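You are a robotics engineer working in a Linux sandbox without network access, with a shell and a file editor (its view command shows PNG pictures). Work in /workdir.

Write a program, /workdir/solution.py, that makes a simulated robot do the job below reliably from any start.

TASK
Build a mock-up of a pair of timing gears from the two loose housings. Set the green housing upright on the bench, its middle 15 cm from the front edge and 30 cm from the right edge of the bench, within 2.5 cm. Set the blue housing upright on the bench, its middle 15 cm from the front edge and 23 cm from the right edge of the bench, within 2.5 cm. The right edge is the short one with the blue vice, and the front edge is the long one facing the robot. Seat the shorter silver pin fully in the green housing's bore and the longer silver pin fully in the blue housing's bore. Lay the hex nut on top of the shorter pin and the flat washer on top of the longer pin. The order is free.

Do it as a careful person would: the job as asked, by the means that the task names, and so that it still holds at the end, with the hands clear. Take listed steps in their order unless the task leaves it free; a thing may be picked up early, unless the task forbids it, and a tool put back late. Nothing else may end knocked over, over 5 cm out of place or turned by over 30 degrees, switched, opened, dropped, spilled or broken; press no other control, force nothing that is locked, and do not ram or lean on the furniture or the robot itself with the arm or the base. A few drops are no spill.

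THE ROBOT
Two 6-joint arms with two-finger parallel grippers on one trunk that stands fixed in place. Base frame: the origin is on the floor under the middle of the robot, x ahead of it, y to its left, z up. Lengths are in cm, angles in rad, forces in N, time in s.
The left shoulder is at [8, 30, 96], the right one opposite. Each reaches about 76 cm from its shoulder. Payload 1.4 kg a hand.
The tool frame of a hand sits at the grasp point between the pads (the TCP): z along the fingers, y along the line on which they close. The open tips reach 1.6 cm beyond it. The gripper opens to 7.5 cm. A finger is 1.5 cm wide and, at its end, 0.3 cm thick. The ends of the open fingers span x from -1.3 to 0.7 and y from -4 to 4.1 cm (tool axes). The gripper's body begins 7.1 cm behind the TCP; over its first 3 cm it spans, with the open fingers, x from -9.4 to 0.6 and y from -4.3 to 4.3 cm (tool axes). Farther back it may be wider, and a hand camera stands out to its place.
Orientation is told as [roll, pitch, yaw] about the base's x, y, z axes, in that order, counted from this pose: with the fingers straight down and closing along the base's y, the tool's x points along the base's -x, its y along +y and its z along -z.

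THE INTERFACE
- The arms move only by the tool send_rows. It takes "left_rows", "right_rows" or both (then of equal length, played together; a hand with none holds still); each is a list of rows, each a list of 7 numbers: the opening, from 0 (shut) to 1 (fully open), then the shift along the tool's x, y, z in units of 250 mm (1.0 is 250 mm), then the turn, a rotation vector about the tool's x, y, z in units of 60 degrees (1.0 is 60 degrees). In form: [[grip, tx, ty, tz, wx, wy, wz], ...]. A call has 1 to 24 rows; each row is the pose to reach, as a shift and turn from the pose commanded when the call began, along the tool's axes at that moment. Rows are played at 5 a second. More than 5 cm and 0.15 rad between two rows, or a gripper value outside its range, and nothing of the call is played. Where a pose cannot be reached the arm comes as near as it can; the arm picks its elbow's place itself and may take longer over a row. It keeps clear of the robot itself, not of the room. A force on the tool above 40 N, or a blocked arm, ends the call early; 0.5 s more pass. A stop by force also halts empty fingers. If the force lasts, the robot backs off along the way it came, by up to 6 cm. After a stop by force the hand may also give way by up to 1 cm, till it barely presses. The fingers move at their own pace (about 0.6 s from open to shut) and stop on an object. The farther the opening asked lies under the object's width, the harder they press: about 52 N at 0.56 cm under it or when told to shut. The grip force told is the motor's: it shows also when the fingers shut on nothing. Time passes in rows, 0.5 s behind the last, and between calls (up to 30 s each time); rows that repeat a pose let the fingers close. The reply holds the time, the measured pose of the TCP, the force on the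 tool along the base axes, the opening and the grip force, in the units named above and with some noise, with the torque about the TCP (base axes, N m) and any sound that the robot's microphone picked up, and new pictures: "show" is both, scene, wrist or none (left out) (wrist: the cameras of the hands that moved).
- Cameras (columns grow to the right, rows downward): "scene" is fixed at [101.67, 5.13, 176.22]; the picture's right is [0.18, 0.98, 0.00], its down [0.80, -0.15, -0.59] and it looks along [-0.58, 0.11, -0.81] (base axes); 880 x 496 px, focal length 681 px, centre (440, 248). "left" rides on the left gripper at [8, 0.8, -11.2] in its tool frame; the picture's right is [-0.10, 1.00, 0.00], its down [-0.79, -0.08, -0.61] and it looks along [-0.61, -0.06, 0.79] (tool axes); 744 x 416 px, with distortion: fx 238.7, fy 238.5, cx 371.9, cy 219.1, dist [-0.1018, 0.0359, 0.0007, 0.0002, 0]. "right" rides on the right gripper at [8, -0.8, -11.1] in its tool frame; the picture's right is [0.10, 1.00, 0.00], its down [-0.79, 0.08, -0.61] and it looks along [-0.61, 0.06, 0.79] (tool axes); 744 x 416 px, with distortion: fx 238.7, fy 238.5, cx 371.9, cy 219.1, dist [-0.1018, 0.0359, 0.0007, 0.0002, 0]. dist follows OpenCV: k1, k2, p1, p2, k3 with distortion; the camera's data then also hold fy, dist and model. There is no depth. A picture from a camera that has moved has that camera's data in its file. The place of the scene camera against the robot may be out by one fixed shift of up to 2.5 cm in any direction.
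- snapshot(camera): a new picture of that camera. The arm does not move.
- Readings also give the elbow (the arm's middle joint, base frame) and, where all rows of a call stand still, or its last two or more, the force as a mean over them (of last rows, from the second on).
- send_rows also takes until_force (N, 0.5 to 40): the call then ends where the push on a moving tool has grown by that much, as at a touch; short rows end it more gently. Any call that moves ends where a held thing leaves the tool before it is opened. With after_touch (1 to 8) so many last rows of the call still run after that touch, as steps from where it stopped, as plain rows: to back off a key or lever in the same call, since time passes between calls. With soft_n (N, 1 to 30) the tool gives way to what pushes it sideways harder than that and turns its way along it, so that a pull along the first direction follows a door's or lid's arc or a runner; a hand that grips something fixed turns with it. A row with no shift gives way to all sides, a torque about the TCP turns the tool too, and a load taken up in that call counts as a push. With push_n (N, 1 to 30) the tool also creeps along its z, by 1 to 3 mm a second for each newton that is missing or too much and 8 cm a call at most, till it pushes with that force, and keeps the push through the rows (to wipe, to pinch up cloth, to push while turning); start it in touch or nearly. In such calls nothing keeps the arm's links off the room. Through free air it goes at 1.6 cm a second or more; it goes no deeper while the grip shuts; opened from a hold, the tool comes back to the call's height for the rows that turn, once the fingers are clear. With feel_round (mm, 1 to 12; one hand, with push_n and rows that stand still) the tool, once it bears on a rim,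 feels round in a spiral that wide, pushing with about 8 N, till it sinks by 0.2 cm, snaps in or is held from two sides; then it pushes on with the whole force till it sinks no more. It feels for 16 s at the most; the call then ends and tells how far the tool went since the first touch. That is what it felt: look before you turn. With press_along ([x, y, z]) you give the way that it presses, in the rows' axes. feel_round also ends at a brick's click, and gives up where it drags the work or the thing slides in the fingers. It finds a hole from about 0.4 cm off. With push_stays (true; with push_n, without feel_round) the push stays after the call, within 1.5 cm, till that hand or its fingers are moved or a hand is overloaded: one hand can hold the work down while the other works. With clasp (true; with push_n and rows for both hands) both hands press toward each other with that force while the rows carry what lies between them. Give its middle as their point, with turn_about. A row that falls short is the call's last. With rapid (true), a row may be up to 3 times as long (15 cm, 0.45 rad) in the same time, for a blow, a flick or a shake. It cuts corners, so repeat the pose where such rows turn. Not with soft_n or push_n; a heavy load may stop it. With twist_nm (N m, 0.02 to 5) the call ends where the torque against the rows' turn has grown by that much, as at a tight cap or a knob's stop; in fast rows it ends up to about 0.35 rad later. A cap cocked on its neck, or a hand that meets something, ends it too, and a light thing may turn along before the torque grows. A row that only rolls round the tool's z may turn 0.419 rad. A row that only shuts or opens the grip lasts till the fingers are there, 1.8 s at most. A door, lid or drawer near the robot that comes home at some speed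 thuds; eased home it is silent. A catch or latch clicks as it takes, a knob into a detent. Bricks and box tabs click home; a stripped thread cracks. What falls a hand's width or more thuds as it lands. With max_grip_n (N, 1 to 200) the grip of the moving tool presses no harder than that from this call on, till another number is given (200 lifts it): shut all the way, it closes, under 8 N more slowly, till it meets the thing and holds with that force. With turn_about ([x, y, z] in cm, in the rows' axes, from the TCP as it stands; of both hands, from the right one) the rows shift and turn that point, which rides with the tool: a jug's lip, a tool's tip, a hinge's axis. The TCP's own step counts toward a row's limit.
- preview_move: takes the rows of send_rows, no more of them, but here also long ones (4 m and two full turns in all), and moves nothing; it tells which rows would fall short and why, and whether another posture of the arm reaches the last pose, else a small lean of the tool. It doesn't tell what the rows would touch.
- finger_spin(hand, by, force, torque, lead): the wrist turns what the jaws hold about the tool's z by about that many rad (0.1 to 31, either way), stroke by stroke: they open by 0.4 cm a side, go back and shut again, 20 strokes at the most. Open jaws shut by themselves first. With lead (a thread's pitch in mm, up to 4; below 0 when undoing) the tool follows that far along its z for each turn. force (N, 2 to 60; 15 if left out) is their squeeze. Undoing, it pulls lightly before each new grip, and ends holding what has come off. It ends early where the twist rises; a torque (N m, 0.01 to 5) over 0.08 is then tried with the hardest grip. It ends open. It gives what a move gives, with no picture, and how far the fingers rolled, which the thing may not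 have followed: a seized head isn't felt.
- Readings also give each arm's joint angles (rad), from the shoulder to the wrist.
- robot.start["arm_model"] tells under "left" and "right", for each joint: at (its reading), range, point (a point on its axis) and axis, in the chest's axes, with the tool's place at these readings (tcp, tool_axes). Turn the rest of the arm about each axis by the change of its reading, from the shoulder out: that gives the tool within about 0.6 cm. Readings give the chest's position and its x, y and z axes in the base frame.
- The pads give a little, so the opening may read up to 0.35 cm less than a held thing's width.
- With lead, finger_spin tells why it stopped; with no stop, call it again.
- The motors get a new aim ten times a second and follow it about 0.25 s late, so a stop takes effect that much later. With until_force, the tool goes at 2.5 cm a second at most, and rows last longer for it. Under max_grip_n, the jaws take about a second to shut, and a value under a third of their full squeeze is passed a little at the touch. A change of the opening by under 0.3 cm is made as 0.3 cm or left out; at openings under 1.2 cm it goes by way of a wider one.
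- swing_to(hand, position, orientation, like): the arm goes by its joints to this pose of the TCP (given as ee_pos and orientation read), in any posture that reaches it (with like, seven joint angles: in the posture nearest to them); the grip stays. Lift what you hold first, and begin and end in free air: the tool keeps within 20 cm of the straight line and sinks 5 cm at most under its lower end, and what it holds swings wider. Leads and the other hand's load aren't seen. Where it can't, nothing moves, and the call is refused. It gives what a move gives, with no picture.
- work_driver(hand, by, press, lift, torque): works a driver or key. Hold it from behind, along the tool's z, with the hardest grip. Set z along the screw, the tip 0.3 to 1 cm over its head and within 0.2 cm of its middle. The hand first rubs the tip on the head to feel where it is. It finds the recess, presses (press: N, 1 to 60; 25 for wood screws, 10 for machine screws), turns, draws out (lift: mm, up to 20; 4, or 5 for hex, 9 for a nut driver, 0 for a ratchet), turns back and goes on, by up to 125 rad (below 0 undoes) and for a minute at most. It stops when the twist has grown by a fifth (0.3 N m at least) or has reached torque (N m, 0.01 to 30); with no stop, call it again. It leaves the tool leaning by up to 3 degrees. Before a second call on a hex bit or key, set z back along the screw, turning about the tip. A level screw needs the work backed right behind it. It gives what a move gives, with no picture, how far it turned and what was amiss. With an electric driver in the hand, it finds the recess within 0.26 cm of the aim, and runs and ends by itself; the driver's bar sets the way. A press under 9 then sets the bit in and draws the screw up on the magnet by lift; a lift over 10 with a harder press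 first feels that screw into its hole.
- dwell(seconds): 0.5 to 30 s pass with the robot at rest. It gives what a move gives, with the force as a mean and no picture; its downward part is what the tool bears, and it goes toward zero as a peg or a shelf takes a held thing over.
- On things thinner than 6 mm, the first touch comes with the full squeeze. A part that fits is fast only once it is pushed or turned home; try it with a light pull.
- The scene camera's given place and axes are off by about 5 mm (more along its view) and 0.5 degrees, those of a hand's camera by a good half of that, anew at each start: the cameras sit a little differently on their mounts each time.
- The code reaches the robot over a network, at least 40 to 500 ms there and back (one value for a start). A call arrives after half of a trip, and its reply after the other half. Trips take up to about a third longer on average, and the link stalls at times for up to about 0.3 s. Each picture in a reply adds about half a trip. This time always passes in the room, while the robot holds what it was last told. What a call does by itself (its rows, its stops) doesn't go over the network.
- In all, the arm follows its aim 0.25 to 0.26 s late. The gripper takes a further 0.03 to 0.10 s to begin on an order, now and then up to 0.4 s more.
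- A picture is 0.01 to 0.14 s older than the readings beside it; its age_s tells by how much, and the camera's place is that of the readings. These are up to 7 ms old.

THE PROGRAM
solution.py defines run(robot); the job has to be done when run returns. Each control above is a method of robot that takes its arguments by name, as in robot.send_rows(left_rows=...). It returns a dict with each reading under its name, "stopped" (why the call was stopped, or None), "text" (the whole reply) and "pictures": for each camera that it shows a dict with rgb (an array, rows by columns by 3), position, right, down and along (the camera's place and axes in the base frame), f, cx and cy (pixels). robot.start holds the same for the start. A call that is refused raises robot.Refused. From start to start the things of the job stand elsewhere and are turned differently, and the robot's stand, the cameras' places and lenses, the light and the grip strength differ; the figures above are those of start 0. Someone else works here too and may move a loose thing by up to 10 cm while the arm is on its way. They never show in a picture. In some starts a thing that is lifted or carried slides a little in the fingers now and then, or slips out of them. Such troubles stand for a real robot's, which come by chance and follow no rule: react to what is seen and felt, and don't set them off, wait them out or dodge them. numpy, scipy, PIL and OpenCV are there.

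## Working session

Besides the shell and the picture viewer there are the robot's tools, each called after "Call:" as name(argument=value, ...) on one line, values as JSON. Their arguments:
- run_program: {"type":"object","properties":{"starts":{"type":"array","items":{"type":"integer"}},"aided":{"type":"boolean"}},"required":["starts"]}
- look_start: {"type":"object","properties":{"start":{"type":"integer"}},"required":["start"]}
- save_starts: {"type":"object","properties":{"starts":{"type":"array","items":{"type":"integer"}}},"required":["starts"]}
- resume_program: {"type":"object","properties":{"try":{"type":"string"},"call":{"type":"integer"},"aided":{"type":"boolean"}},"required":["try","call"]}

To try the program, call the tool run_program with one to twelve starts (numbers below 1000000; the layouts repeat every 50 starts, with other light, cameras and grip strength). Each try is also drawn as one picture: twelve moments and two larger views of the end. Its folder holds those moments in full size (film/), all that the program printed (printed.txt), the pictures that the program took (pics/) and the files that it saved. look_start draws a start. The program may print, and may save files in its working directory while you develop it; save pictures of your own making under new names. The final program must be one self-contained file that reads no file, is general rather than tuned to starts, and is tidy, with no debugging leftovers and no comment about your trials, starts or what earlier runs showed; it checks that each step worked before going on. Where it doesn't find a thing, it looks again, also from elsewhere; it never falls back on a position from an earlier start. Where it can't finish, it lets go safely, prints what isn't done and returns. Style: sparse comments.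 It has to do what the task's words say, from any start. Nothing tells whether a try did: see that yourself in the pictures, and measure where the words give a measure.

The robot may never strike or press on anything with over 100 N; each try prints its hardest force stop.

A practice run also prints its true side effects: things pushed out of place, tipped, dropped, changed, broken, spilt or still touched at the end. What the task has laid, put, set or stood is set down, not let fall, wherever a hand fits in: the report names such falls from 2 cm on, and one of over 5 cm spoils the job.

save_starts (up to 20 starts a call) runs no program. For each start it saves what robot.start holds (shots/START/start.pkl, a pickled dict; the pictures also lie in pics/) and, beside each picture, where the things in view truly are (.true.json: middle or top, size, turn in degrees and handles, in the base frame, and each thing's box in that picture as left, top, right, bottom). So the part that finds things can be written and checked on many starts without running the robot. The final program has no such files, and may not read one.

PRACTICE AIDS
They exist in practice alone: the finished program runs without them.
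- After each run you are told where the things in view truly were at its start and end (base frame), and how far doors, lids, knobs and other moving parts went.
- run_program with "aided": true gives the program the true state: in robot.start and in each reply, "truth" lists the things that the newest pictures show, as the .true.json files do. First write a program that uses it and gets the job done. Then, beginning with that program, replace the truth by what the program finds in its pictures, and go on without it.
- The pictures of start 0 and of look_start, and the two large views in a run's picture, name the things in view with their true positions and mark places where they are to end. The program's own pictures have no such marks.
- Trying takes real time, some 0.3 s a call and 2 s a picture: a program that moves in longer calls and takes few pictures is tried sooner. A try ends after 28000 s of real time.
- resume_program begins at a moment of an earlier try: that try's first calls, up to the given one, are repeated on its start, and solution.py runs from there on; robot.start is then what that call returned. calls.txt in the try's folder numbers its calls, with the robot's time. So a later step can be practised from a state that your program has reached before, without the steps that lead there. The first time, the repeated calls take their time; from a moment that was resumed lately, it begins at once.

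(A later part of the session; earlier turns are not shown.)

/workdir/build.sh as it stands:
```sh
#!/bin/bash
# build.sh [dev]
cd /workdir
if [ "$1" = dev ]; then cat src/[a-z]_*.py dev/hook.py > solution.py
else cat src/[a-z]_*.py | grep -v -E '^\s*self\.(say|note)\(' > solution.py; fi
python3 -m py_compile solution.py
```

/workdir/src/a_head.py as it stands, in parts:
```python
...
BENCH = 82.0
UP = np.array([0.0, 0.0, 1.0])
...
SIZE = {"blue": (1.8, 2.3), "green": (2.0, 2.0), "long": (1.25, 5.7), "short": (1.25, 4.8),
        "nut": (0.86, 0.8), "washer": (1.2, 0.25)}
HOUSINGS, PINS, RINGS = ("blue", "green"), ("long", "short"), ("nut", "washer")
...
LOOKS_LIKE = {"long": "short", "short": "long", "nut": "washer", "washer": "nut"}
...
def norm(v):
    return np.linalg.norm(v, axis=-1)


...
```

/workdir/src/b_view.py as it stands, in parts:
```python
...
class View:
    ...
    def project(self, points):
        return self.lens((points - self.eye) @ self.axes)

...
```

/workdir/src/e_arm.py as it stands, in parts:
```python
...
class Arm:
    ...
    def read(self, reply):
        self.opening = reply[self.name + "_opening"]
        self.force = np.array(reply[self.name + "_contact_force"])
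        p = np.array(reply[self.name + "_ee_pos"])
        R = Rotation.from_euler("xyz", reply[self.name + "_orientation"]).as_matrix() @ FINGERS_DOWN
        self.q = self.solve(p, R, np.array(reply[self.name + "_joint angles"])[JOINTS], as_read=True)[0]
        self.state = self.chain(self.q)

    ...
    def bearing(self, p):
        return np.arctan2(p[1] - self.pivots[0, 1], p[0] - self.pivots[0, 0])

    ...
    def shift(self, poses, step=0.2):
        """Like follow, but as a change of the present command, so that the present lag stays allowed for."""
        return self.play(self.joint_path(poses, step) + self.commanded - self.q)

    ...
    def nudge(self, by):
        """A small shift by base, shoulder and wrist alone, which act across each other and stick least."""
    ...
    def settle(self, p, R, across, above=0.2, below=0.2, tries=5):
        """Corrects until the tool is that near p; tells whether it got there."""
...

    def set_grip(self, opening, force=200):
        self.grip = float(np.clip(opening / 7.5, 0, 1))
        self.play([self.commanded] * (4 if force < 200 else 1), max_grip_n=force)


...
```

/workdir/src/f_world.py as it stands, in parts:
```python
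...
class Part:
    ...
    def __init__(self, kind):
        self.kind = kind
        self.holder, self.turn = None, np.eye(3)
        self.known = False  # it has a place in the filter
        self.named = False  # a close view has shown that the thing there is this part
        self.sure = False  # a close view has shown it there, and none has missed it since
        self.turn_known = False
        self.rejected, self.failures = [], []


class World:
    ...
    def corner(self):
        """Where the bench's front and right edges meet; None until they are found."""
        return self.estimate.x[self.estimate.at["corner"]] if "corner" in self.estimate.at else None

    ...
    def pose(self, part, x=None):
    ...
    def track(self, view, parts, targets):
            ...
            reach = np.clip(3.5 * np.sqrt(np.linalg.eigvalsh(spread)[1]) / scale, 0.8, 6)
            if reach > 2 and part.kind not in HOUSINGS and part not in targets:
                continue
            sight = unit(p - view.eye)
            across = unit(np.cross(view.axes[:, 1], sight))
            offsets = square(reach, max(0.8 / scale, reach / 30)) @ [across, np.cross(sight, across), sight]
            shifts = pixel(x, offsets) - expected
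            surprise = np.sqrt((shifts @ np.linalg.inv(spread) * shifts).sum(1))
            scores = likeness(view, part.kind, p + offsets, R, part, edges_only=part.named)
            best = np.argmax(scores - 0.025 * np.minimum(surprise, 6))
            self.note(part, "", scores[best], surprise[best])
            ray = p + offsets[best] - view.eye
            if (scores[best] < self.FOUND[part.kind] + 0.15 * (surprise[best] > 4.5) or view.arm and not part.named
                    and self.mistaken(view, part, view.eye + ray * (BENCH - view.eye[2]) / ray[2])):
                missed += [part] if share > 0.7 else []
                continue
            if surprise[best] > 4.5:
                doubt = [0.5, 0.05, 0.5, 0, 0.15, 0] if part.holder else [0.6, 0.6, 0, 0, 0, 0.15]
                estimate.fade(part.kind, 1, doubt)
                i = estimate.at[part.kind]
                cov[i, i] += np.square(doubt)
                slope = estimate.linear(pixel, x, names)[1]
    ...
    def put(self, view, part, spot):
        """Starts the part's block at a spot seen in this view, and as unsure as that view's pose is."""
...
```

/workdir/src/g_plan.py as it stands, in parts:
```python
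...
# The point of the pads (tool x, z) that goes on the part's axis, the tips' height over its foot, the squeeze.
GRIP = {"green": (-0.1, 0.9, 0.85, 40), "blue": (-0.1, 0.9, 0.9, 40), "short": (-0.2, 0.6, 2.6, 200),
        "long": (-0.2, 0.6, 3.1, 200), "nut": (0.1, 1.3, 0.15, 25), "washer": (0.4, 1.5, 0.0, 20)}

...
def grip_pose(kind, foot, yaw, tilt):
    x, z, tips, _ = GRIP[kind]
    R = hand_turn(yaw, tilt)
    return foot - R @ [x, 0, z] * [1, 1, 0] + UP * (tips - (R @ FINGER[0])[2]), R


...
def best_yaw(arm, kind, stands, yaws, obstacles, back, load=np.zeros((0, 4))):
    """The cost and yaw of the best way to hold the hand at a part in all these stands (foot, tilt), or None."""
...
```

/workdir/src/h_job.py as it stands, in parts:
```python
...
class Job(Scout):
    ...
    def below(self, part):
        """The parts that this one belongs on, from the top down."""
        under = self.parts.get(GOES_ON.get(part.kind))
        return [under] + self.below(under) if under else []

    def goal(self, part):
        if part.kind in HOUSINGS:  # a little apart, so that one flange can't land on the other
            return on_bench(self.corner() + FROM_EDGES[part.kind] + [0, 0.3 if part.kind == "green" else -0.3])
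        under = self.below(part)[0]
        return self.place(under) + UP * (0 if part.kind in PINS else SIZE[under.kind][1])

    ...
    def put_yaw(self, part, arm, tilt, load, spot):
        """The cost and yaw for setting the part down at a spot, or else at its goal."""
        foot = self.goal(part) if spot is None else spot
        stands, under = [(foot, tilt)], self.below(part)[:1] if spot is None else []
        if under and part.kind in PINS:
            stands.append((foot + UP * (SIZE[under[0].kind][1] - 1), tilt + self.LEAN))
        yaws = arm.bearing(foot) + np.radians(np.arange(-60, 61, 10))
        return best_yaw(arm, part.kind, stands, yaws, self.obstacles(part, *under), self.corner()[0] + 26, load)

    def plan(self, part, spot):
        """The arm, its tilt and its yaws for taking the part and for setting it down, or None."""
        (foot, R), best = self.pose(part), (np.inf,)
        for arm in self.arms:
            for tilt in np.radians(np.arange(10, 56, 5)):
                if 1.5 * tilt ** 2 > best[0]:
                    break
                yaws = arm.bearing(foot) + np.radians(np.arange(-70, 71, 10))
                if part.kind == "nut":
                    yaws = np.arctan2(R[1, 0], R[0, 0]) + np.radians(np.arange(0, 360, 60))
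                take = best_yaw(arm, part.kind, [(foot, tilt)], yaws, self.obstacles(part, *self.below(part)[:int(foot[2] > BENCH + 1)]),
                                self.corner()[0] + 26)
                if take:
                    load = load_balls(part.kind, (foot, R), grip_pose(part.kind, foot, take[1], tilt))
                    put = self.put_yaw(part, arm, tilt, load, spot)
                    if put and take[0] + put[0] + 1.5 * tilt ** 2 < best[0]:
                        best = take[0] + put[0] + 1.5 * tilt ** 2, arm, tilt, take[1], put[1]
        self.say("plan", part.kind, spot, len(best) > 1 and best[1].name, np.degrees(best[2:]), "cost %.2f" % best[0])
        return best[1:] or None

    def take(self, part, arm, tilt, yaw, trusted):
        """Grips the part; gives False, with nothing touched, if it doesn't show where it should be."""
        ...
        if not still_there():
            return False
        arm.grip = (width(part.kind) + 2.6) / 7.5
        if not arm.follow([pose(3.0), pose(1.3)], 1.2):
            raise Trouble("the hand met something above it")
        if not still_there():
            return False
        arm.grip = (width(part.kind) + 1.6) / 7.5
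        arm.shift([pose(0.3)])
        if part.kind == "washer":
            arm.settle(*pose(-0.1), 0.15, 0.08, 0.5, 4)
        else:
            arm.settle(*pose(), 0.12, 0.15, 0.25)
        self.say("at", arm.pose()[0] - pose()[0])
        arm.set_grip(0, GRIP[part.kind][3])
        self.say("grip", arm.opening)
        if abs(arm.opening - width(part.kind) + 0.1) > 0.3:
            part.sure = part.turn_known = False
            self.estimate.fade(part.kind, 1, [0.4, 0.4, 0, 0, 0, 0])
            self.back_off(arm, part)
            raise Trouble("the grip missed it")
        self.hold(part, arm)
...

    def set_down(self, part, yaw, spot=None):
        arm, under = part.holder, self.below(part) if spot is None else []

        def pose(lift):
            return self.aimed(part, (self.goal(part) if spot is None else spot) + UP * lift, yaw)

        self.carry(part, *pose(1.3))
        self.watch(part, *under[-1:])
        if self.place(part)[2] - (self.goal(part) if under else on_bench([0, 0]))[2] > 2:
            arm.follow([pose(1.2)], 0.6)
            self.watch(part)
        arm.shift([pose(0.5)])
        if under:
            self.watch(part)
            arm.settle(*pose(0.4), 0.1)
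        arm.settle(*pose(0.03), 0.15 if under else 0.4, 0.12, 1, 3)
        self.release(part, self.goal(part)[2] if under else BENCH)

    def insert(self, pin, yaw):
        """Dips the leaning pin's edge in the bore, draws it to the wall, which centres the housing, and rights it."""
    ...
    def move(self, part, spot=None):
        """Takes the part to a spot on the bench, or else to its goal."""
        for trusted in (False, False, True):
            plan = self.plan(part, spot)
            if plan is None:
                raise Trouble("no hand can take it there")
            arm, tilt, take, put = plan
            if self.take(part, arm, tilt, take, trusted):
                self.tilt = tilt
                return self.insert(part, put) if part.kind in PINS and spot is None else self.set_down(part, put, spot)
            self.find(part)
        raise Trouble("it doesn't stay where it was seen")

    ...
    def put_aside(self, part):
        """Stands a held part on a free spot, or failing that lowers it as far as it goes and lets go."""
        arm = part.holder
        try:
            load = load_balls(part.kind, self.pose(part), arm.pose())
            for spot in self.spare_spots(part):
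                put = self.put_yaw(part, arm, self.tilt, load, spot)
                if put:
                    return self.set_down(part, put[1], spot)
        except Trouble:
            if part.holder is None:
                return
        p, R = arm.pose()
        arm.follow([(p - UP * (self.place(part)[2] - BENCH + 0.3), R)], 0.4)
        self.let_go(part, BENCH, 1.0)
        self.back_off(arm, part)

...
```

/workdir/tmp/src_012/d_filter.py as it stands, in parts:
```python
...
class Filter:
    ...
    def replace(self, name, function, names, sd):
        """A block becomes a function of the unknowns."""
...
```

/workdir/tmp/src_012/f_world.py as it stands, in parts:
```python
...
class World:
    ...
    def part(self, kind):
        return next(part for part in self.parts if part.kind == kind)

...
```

```bash
cd /workdir && head -20 runs/014_start0/printed.txt | cut -c1-200; head -60 runs/014_start0/out.txt | cut -c1-180
```

```text
tilt 0 x -0.40 ('f', 20): est x-0.46 y0.01 tipz 0.00 lagz -0.67 slide [0.01 0.03] open 2.27 F20 lifted z1.10 t1 -> z1.00 t1 open [2.27 2.27 2.27]
tilt 0 x -0.40 ('f', 7): est x-0.35 y0.01 tipz 0.07 lagz 0.08 slide [-0.04 -0.06] open 0.00 F40 MISS moved [0. 0.]
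tilt 0 x -0.10 ('f', 20): est x-0.07 y-0.01 tipz 0.05 lagz -0.04 slide [0.03 0.  ] open 0.02 F0 MISS moved [0. 0.]
tilt 0 x -0.10 ('f', 7): est x-0.10 y0.06 tipz -0.04 lagz -0.52 slide [0.08 0.01] open 2.30 F10 lifted z0.90 t1 -> z0.90 t1 open [2.3 2.3 2.3]
tilt 0 x 0.20 ('f', 20): est x0.28 y-0.07 tipz 0.02 lagz -0.55 slide [0.05 0.03] open 2.26 F20 lifted z1.10 t1 -> z1.20 t1 open [2.26 2.26 2.26]
tilt 0 x 0.20 ('f', 7): est x0.21 y0.06 tipz 0.00 lagz -0.45 slide [0.17 0.08] open 2.29 F6 lifted z1.00 t1 -> z1.00 t0 open [2.29 2.29 2.29]
tilt 0 x 0.50 ('f', 20): est x0.51 y-0.01 tipz 0.18 lagz -0.42 slide [-0.1  -0.01] open 0.02 F0 MISS moved [0. 0.]
tilt 0 x 0.50 ('f', 7): est x0.52 y-0.04 tipz 0.05 lagz 0.12 slide [-0.05  0.04] open 0.00 F24 MISS moved [ 0.  -0.1]
tilt 0 x 0.70 ('f', 20): est x0.86 y0.00 tipz 0.18 lagz -0.28 slide [ 0.11 -0.04] open 2.24 F20 lifted z1.00 t1 -> z1.00 t1 open [2.24 2.24 2.24]
tilt 0 x 0.70 ('f', 7): est x0.93 y0.01 tipz 0.20 lagz -0.13 slide [ 0.06 -0.05] open 0.00 F22 MISS moved [0. 0.]
tilt 10 x -0.20 ('f', 20): est x0.12 y-0.04 tipz 0.44 lagz -0.39 slide [-0.12 -0.03] open 0.03 F0 MISS moved [0. 0.]
tilt 10 x -0.20 ('f', 7): est x-0.38 y-0.01 tipz -0.20 lagz -0.41 slide [0.02 0.1 ] open 2.27 F6 lifted z0.10 t0 -> z0.10 t0 open [0.91 0.   0.  ] LOST
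tilt 10 x 0.10 ('f', 20): est x0.12 y-0.01 tipz -0.06 lagz -0.45 slide [-0.07  0.12] open 1.73 F19 MISS moved [0. 0.]
tilt 10 x 0.10 ('f', 7): est x0.22 y-0.06 tipz 0.16 lagz -0.29 slide [-0.07  0.05] open 1.78 F8 MISS moved [0. 0.]
tilt 10 x 0.40 ('f', 20): est x0.35 y-0.02 tipz 0.14 lagz -0.29 slide [ 0.01 -0.03] open 1.74 F19 MISS moved [0. 0.]
tilt 10 x 0.40 ('f', 7): est x0.56 y0.03 tipz 0.14 lagz -0.31 slide [0.01 0.05] open 1.78 F7 MISS moved [0. 0.]
tilt 10 x 0.65 ('f', 20): est x0.52 y-0.13 tipz -0.18 lagz -0.41 slide [0.01 0.06] open 1.55 F17 MISS moved [0. 0.]
tilt 10 x 0.65 ('f', 7): est x0.71 y-0.06 tipz 0.00 lagz -0.26 slide [-0.07  0.07] open 1.58 F8 MISS moved [0. 0.]
tilt 20 x -0.10 ('f', 20): est x0.11 y-0.01 tipz 0.16 lagz -0.34 slide [-0.06  0.01] open 1.55 F20 MISS moved [0. 0.]
tilt 20 x -0.10 ('f', 7): est x-0.16 y0.07 tipz -0.05 lagz -0.47 slide [0.09 0.03] open 1.58 F6 MISS moved [0. 0.]
0 find blue
     L0 s  jump 
     also bl* 0.91/0.0 bl 0.91/0.0
     L1 r bl 0.90/0.3 jump [-0.09  0.26  0.23]
5 find green
     L2 s bl 0.92/0.5 jump 
     also gr* 0.89/0.0 gr 0.89/0.2
     L3 l gr 0.91/0.5 jump [-1.23  0.51  0.23]
     L4 s bl 0.92/0.5 gr 0.89/0.1 jump 
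     L5 r bl 0.91/2.4 jump [ 0.5   0.27 -0.01]
     L6 r bl 0.88/0.3 jump [0.04 0.15 0.04]
     also edges [0.14 0.2 ] [9 3]
15 find long
     L7 s bl 0.91/0.5 gr 0.90/0.7 edges [0. 0.] [11  4] jump 
     also lo* 0.68/0.0 lorival 0.04/0.0 lo* 0.66/0.0 lorival -0.07/0.0 lo 0.67/0.3
     L8 r bl 0.90/1.0 lo 0.83/0.4 lorival -0.11/0.0 edges [-0.1  -0.07] [2 4] jump [ 0.11 -0.18  0.04]
19 find short
     L9 s bl 0.91/0.3 gr 0.89/0.1 lo 0.76/0.2 edges [0.08 0.  ] [11  4] jump 
     also sh* 0.73/0.0 sh 0.74/0.3
     L10 l bl 0.63/0.8 sh 0.01/2.6 jump [ 0.07  0.05 -0.12]
     also sh* 0.65/0.0 sh 0.69/0.4
     L11 l gr 0.89/1.5 sh 0.78/1.9 jump [-0.11 -0.18 -0.49]
25 find nut
     L12 s bl 0.92/0.5 gr 0.89/0.0 lo 0.75/0.2 sh 0.78/0.3 edges [0.05 0.  ] [11  4] jump 
     also nu* 0.78/0.0 nurival -0.49/0.0 nu 0.78/0.1
     L13 r bl 0.89/0.3 nu 0.81/0.5 nurival -0.67/0.0 edges [-0.1  0.4] [6 1] jump [-0.01  0.13 -0.06]
29 find washer
     L14 s bl 0.92/0.2 gr 0.90/0.0 lo 0.75/0.2 sh 0.78/0.3 nu 0.72/0.1 edges [0.04 0.  ] [11  4] jump 
     also wa* 1.00/0.0 wa 1.01/0.1
     L15 r bl 0.85/0.4 nu 0.74/0.5 wa 0.32/1.4 edges [-0.2  nan] [6] jump [-0.01  0.09 -0.01]
     L16 r nu 0.74/0.7 wa 0.40/0.1 jump [ 0.01  0.01 -0.22]
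     L17 r nu 0.75/1.2 wa 0.43/0.8 jump [ 0.   -0.03 -0.23]
     L18 r nu 0.76/0.8 wa 0.56/0.6 jump [ 0.07  0.03 -0.28]
     L19 r nu 0.76/0.5 wa 0.37/0.5 jump [ 0.05  0.05 -0.07]
     L20 r nu 0.81/0.4 wa 0.31/0.6 jump [ 0.04 -0.08 -0.1 ]
     L21 r nu 0.73/0.6 wa 0.46/0.3 jump [-0.    0.03 -0.18]
     L22 r nu 0.75/0.6 wa 0.53/2.5 jump [-0.    0.05 -0.13]
     L23 r nu 0.77/0.5 wa 0.61/2.4 jump [ 0.03  0.05 -0.21]
     L24 r nu 0.81/0.5 wa 0.47/0.3 jump [ 0.08 -0.02 -0.07]
     L25 r nu 0.80/0.8 wa 0.42/0.8 jump [ 0.02 -0.03 -0.08]
     L26 r nu 0.73/0.4 wa 0.59/1.0 jump [ 0.05  0.01 -0.18]
     L27 r nu 0.80/0.3 wa 0.48/0.2 jump [ 0.01  0.02 -0.06]
     L28 r nu 0.80/0.2 wa 0.47/2.3 jump [ 0.01 -0.01 -0.  ]
     L29 r nu 0.77/0.1 wa 0.47/0.5 jump [ 0.01  0.03 -0.08]
     L30 r nu 0.83/0.4 wa 0.40/1.5 jump [ 0.02  0.04 -0.05]
     L31 r nu 0.81/0.6 wa 0.43/1.6 jump [ 0.06 -0.03 -0.05]
     L32 r nu 0.82/0.3 wa 0.47/0.3 jump [ 0.03 -0.03 -0.06]
     L33 r nu 0.84/0.2 wa 0.48/1.2 jump [ 0.02 -0.03 -0.03]
     L34 r nu 0.85/0.3 wa 0.45/0.3 jump [ 0.05  0.   -0.11]
     L35 r nu 0.84/0.3 wa 0.31/0.4 jump [ 0.04  0.01 -0.02]
     L36 r nu 0.84/0.3 wa 0.31/0.1 jump [ 0.02 -0.   -0.03]
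     L37 r nu 0.82/0.4 wa 0.42/0.5 jump [ 0.02  0.02 -0.03]
     L38 r nu 0.83/0.0 wa 0.48/2.0 jump [-0.01  0.01  0.  ]
     L39 r nu 0.82/0.3 wa 0.43/0.3 jump [ 0.02  0.03 -0.12]
     L40 r nu 0.82/0.6 wa 0.35/0.5 jump [-0.01  0.05  0.01]
     L41 r nu 0.83/0.5 wa 0.36/1.1 jump [ 0.06 -0.08 -0.04]
     L42 r nu 0.82/0.0 wa 0.45/0.7 jump [0.02 0.01 0.03]
     L43 r nu 0.86/0.2 wa 0.44/1.9 jump [-0.   -0.04  0.01]
     L44 r nu 0.81/0.3 wa 0.46/1.1 jump [-0.04  0.04  0.05]
     L45 r nu 0.83/0.1 wa 0.43/0.4 jump [ 0.01 -0.03 -0.03]
```

```bash
cd /workdir && sed -n 61,110p runs/014_start0/out.txt | cut -c1-100;  python3 tmp/show.py 014_start0 17 18 19 57 58 59 crop; cp tmp/a.png tmp/b.png; python3 tmp/show.py 014_start0 17 18 19 57 58 59 crop raw
```

```text
     L46 r nu 0.85/0.7 wa 0.46/1.2 jump [-0.02  0.04  0.01]
     L47 r nu 0.82/0.7 wa 0.41/0.8 jump [ 0.    0.06 -0.11]
     L48 r nu 0.85/0.6 wa 0.47/0.1 jump [-0.05  0.02  0.01]
     L49 r nu 0.86/0.2 wa 0.52/0.5 jump [-0.   -0.07  0.04]
     L50 r nu 0.84/0.7 wa 0.38/2.5 jump [-0.03  0.09 -0.03]
     L51 r nu 0.86/0.7 wa 0.36/0.8 jump [ 0.    0.09 -0.01]
     L52 r nu 0.86/1.5 wa 0.41/0.8 jump [ 0.08 -0.12 -0.02]
     L53 r nu 0.82/0.1 wa 0.47/0.8 jump [-0.01 -0.04 -0.02]
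     L54 r nu 0.84/0.7 wa 0.50/1.4 jump [-0.04  0.08  0.05]
     L55 r nu 0.79/0.7 wa 0.44/2.6 jump [-0.06  0.08 -0.  ]
     L56 r nu 0.73/0.1 wa 0.51/1.1 jump [ 0.06  0.01 -0.07]
     L57 r nu 0.72/0.5 wa 0.75/0.5 jump [ 0.07 -0.03 -0.03]
     L58 r nu 0.77/0.6 wa 0.86/0.3 jump [-0.03  0.1  -0.04]
     L59 r nu 0.76/0.2 wa 0.46/0.5 jump [0.05 0.02 0.  ]
     L60 r nu 0.74/0.1 wa 0.68/2.2 jump [ 0.08  0.01 -0.1 ]
     L61 r nu 0.77/0.8 wa 0.88/0.5 jump [-0.    0.07 -0.01]
   !! stopped call 241: stopped in row 2 (right hand): the held thing left the tool; the commanded p
     L62 r nu 0.75/0.3 jump [-0.02  0.04 -0.04]
     L63 r nu 0.77/0.9 jump [ 0.07 -0.08 -0.04]
     L64 r nu 0.76/0.4 wa 0.70/4.0 jump [ 0.04 -0.02 -0.06]
     L65 r bl 0.52/2.3 nu 0.76/0.9 wa 0.59/6.6 jump [-0.02  0.08  0.01]
     L66 r nu 0.74/0.4 wa 0.62/0.4 jump [ 0.08 -0.02 -0.01]
     L67 r bl 0.86/1.9 nu 0.78/0.9 wa 0.65/0.2 jump [ 0.11 -0.25  0.06]
     L68 r bl 0.49/0.8 nu 0.80/0.4 wa 0.60/1.0 jump [ 0.06 -0.04  0.  ]
     L69 r bl 0.41/0.9 nu 0.80/0.2 wa 0.61/0.4 jump [ 0.02 -0.02 -0.07]
     L70 r bl 0.53/1.1 nu 0.76/2.3 wa 0.61/0.3 jump [ 0.23 -0.25 -0.1 ]
     L71 r bl 0.41/0.6 nu 0.79/2.0 wa 0.54/0.5 jump [ 0.12 -0.1  -0.01]
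     L72 r bl 0.36/0.0 nu 0.72/0.1 wa 0.61/0.6 jump [ 0.03 -0.01 -0.07]
     L73 r bl 0.53/0.7 nu 0.76/2.3 wa 0.62/1.0 jump [ 0.25 -0.17 -0.07]
     L74 r bl 0.49/1.1 nu 0.83/0.8 wa 0.51/0.6 jump [ 0.06 -0.03 -0.  ]
     L75 r bl 0.51/1.0 nu 0.79/0.7 wa 0.59/5.6 jump [ 0.1  -0.04 -0.02]
     L76 r bl 0.53/1.2 nu 0.78/2.4 wa 0.59/0.2 jump [ 0.31 -0.23 -0.06]
     L77 r bl 0.45/0.8 nu 0.78/0.6 wa 0.47/0.9 jump [ 0.05 -0.06 -0.02]
     L78 r nu 0.77/1.2 wa 0.57/1.4 jump [ 0.1  -0.05  0.01]
     L79 r bl 0.46/0.8 nu 0.68/4.8 wa 0.60/1.0 jump [ 0.04  0.   -0.04]
     L80 r bl 0.48/1.6 nu 0.72/0.1 wa 0.57/5.6 jump [ 0.02  0.   -0.1 ]
     L81 r bl 0.48/1.7 nu 0.82/0.5 wa 0.52/2.6 jump [ 0.02 -0.02 -0.06]
     L82 r bl 0.51/1.3 nu 0.79/1.0 wa 0.60/0.6 jump [-0.08  0.03 -0.1 ]
     L83 r bl 0.82/3.0 nu 0.82/0.1 wa 0.61/6.5 jump [ 0.01 -0.1   0.28]
     L84 r bl 0.71/0.0 nu 0.83/0.7 wa 0.51/2.6 jump [-0.08  0.    0.08]
     L85 r bl 0.52/1.6 nu 0.85/0.3 wa 0.65/0.0 jump [ 0.05  0.02 -0.02]
     L86 r bl 0.45/2.2 nu 0.83/0.5 wa 0.54/1.4 jump [0.04 0.03 0.02]
     L87 r bl 0.48/2.6 nu 0.84/0.4 wa 0.60/0.9 jump [ 0.05  0.01 -0.01]
     L88 r bl 0.51/1.6 nu 0.80/0.1 wa 0.72/3.9 jump [ 0.03 -0.   -0.06]
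     L89 r nu 0.79/1.3 wa 0.85/4.9 jump [-0.05  0.09  0.04]
     L90 r nu 0.78/1.0 wa 0.90/0.5 jump [-0.05  0.04  0.03]
   !! stopped call 367: stopped in row 1 (right hand): the held thing left the tool; the commanded p
     L91 r nu 0.82/0.3 wa 0.68/0.2 jump [ 0.06 -0.03 -0.02]
     L92 r nu 0.76/0.4 wa 0.84/0.2 jump [0.01 0.01 0.04]
     L93 r nu 0.77/0.1 wa 0.92/0.3 jump [-0.01 -0.01  0.02]
```

View /workdir/tmp/b.png

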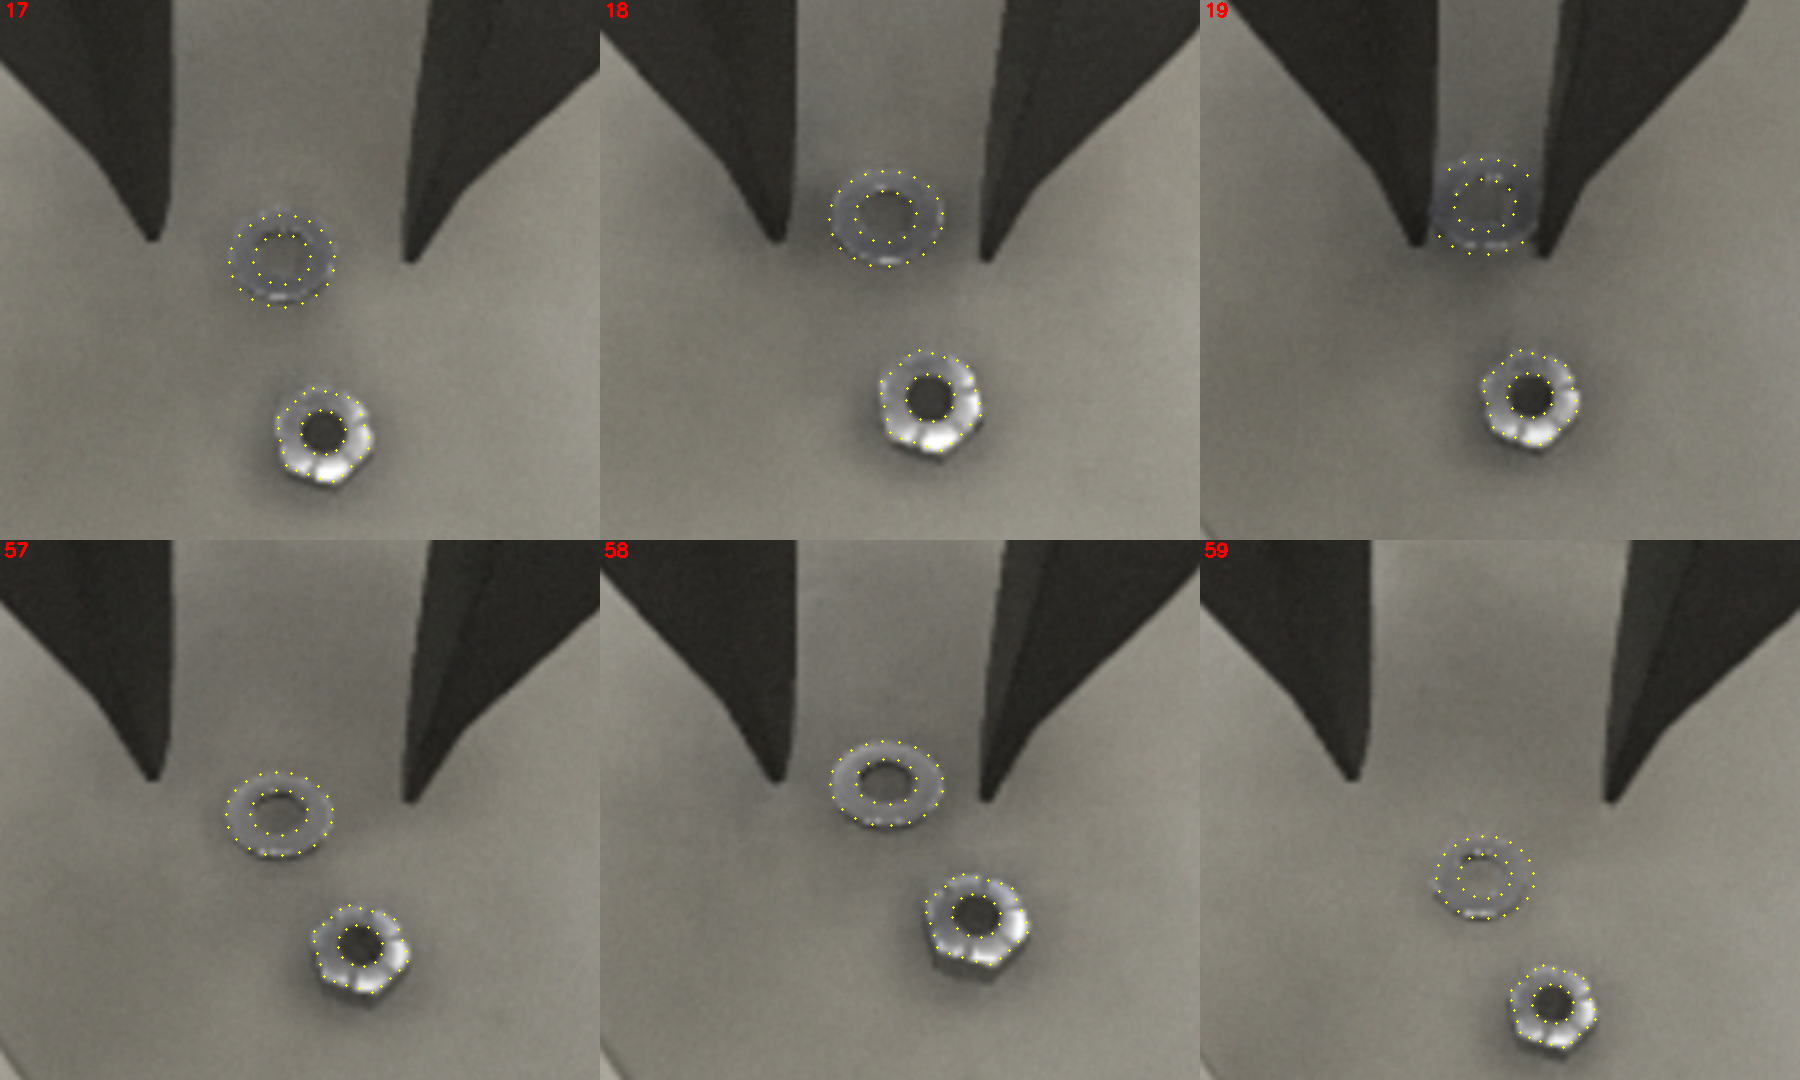

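```bash
cd /workdir && cp -r src tmp/src_013 && python3 - <<'EOF'
import re
def sub(f,a,b):
    s=open(f).read(); assert s.count(a)==1,(f,a,s.count(a)); open(f,'w').write(s.replace(a,b))
sub('src/g_plan.py','''GRIP = {"green": (-0.1, 0.9, 0.85, 40), "blue": (-0.1, 0.9, 0.9, 40), "short": (-0.2, 0.6, 2.6, 200),
        "long": (-0.2, 0.6, 3.1, 200), "nut": (0.1, 1.3, 0.15, 25), "washer": (0.4, 1.5, 0.0, 20)}''',
'''GRIP = {"green": (-0.1, 0.9, 1.0, 40), "blue": (-0.1, 0.9, 1.05, 40), "short": (-0.2, 0.6, 2.6, 200),
        "long": (-0.2, 0.6, 3.1, 200), "nut": (0.1, 1.3, 0.15, 25), "washer": (0.1, 1.5, 0.0, 20)}''')
sub('src/g_plan.py','''    x, z, tips, _ = GRIP[kind]
''','''    x, z, tips, _ = GRIP[kind]
    if kind == "washer":  # of leaning fingers, only the lowest corner reaches it
        x += min(1.2 * tilt, 0.45)
''')
sub('src/e_arm.py','''    def set_grip(''','''    def touch_down(self, expected):
        """Lowers the tool until it stays behind its command, as it does once it bears on something."""
        self.nudge(-UP * expected)
        start = self.pose()[0][2]
        for count in range(1, 6):
            if not self.nudge(-UP * 0.17) or 0.17 * count - (start - self.pose()[0][2]) > 0.26:
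                return

    def set_grip(''')
sub('src/h_job.py','''        arm.shift([pose(0.3)])
        if part.kind == "washer":
            arm.settle(*pose(-0.1), 0.15, 0.08, 0.5, 4)
        else:
            arm.settle(*pose(), 0.12, 0.15, 0.25)
''','''        hover = 0.35 * (part.kind in RINGS)  # tips that touch the bench can't be shifted sideways
        arm.shift([pose(max(hover + 0.1, 0.3))])
        arm.settle(*pose(hover), 0.12, 0.15, 0.15)
        if part.kind == "washer":
            arm.touch_down(arm.pose()[0][2] - pose()[0][2])
        elif hover:
            arm.settle(*pose(), 0.4, 0.12, 0.3, 3)
''')
sub('src/h_job.py','''        """The cost and yaw for setting the part down at a spot, or else at its goal."""
        foot = self.goal(part) if spot is None else spot
        stands, under = [(foot, tilt)], self.below(part)[:1] if spot is None else []
        if under and part.kind in PINS:
            stands.append((foot + UP * (SIZE[under[0].kind][1] - 1), tilt + self.LEAN))
        yaws = arm.bearing(foot) + np.radians(np.arange(-60, 61, 10))
        return best_yaw(arm, part.kind, stands, yaws, self.obstacles(part, *under), self.corner()[0] + 26, load)
''','''        """The cost, yaw and lean for setting the part down at a spot, or else at its goal; or None."""
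        foot = self.goal(part) if spot is None else spot
        under, options = self.below(part)[:1] if spot is None else [], []
        yaws = arm.bearing(foot) + np.radians(np.arange(-60, 61, 10))
        for lean in np.radians([0, 5, 10, 15] if part.kind == "washer" else [0]):
            stands = [(foot, tilt + lean)]
            if under and part.kind in PINS:
                stands.append((foot + UP * (SIZE[under[0].kind][1] - 1), tilt + self.LEAN))
            way = best_yaw(arm, part.kind, stands, yaws, self.obstacles(part, *under), self.corner()[0] + 26, load)
            options += [(way[0] + 5 * lean ** 2, way[1], lean)] if way else []
        return min(options, default=None)
''')
sub('src/h_job.py','''        """The arm, its tilt and its yaws for taking the part and for setting it down, or None."""
        (foot, R), best = self.pose(part), (np.inf,)
        for arm in self.arms:
            for tilt in np.radians(np.arange(10, 56, 5)):
                if 1.5 * tilt ** 2 > best[0]:
                    break
''','''        """The arm, its tilt and yaw for taking the part, and the yaw and lean for setting it down; or None."""
        (foot, R), best = self.pose(part), (np.inf,)
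        obstacles = self.obstacles(part, *self.below(part)[:int(foot[2] > BENCH + 1)])
        for arm in self.arms:
            for tilt in np.radians(np.arange(10, 56, 5)):
                cost = (12 if part.kind == "washer" else 1.5) * tilt ** 2
                if cost > best[0]:
                    break
''')
sub('src/h_job.py','''                take = best_yaw(arm, part.kind, [(foot, tilt)], yaws, self.obstacles(part, *self.below(part)[:int(foot[2] > BENCH + 1)]),
                                self.corner()[0] + 26)
''','''                take = best_yaw(arm, part.kind, [(foot, tilt)], yaws, obstacles, self.corner()[0] + 26)
''')
sub('src/h_job.py','''                    if put and take[0] + put[0] + 1.5 * tilt ** 2 < best[0]:
                        best = take[0] + put[0] + 1.5 * tilt ** 2, arm, tilt, take[1], put[1]
''','''                    if put and cost + take[0] + put[0] < best[0]:
                        best = cost + take[0] + put[0], arm, tilt, take[1], *put[1:]
''')
sub('src/h_job.py','''    def set_down(self, part, yaw, spot=None):''','''    def set_down(self, part, yaw, lean, spot):''')
sub('src/h_job.py','''+ UP * lift, yaw)

        self.carry''','''+ UP * lift, yaw, lean)

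        self.carry''')
sub('src/h_job.py','''0.15 if under else 0.4, 0.12, 1, 3)''','''0.3 if under else 0.5, 0.12, 1, 3)''')
sub('src/h_job.py','''            arm, tilt, take, put = plan
            if self.take(part, arm, tilt, take, trusted):
                self.tilt = tilt
                return self.insert(part, put) if part.kind in PINS and spot is None else self.set_down(part, put, spot)
''','''            arm, part.tilt, take, put, lean = plan
            if self.take(part, arm, part.tilt, take, trusted):
                if part.kind in PINS and spot is None:
                    return self.insert(part, put)
                return self.set_down(part, put, lean, spot)
''')
sub('src/h_job.py','''self.put_yaw(part, arm, self.tilt, load, spot)
                if put:
                    return self.set_down(part, put[1], spot)''','''self.put_yaw(part, arm, part.tilt, load, spot)
                if put:
                    return self.set_down(part, *put[1:], spot)''')
sub('src/f_world.py','''        self.holder, self.turn = None, np.eye(3)
''','''        self.holder, self.turn = None, np.eye(3)
        self.tilt = 0.0  # of the fingers that took it
''')
sub('src/f_world.py','''edges_only=part.named)
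''','''edges_only=part.named)
            twin = self.parts.get(LOOKS_LIKE.get(part.kind))
            if twin in view.solids and twin.sure:
                top = view.project(view.solids[twin][0] + UP * SIZE[twin.kind][1])
                scores[(norm(expected + shifts - top) < 1.3 * scale) & (surprise > 1.5)] = 0
''')
EOF
sed -i 's/put_yaw/put_way/g' src/h_job.py; ./build.sh dev
```

```text
(no output)
```

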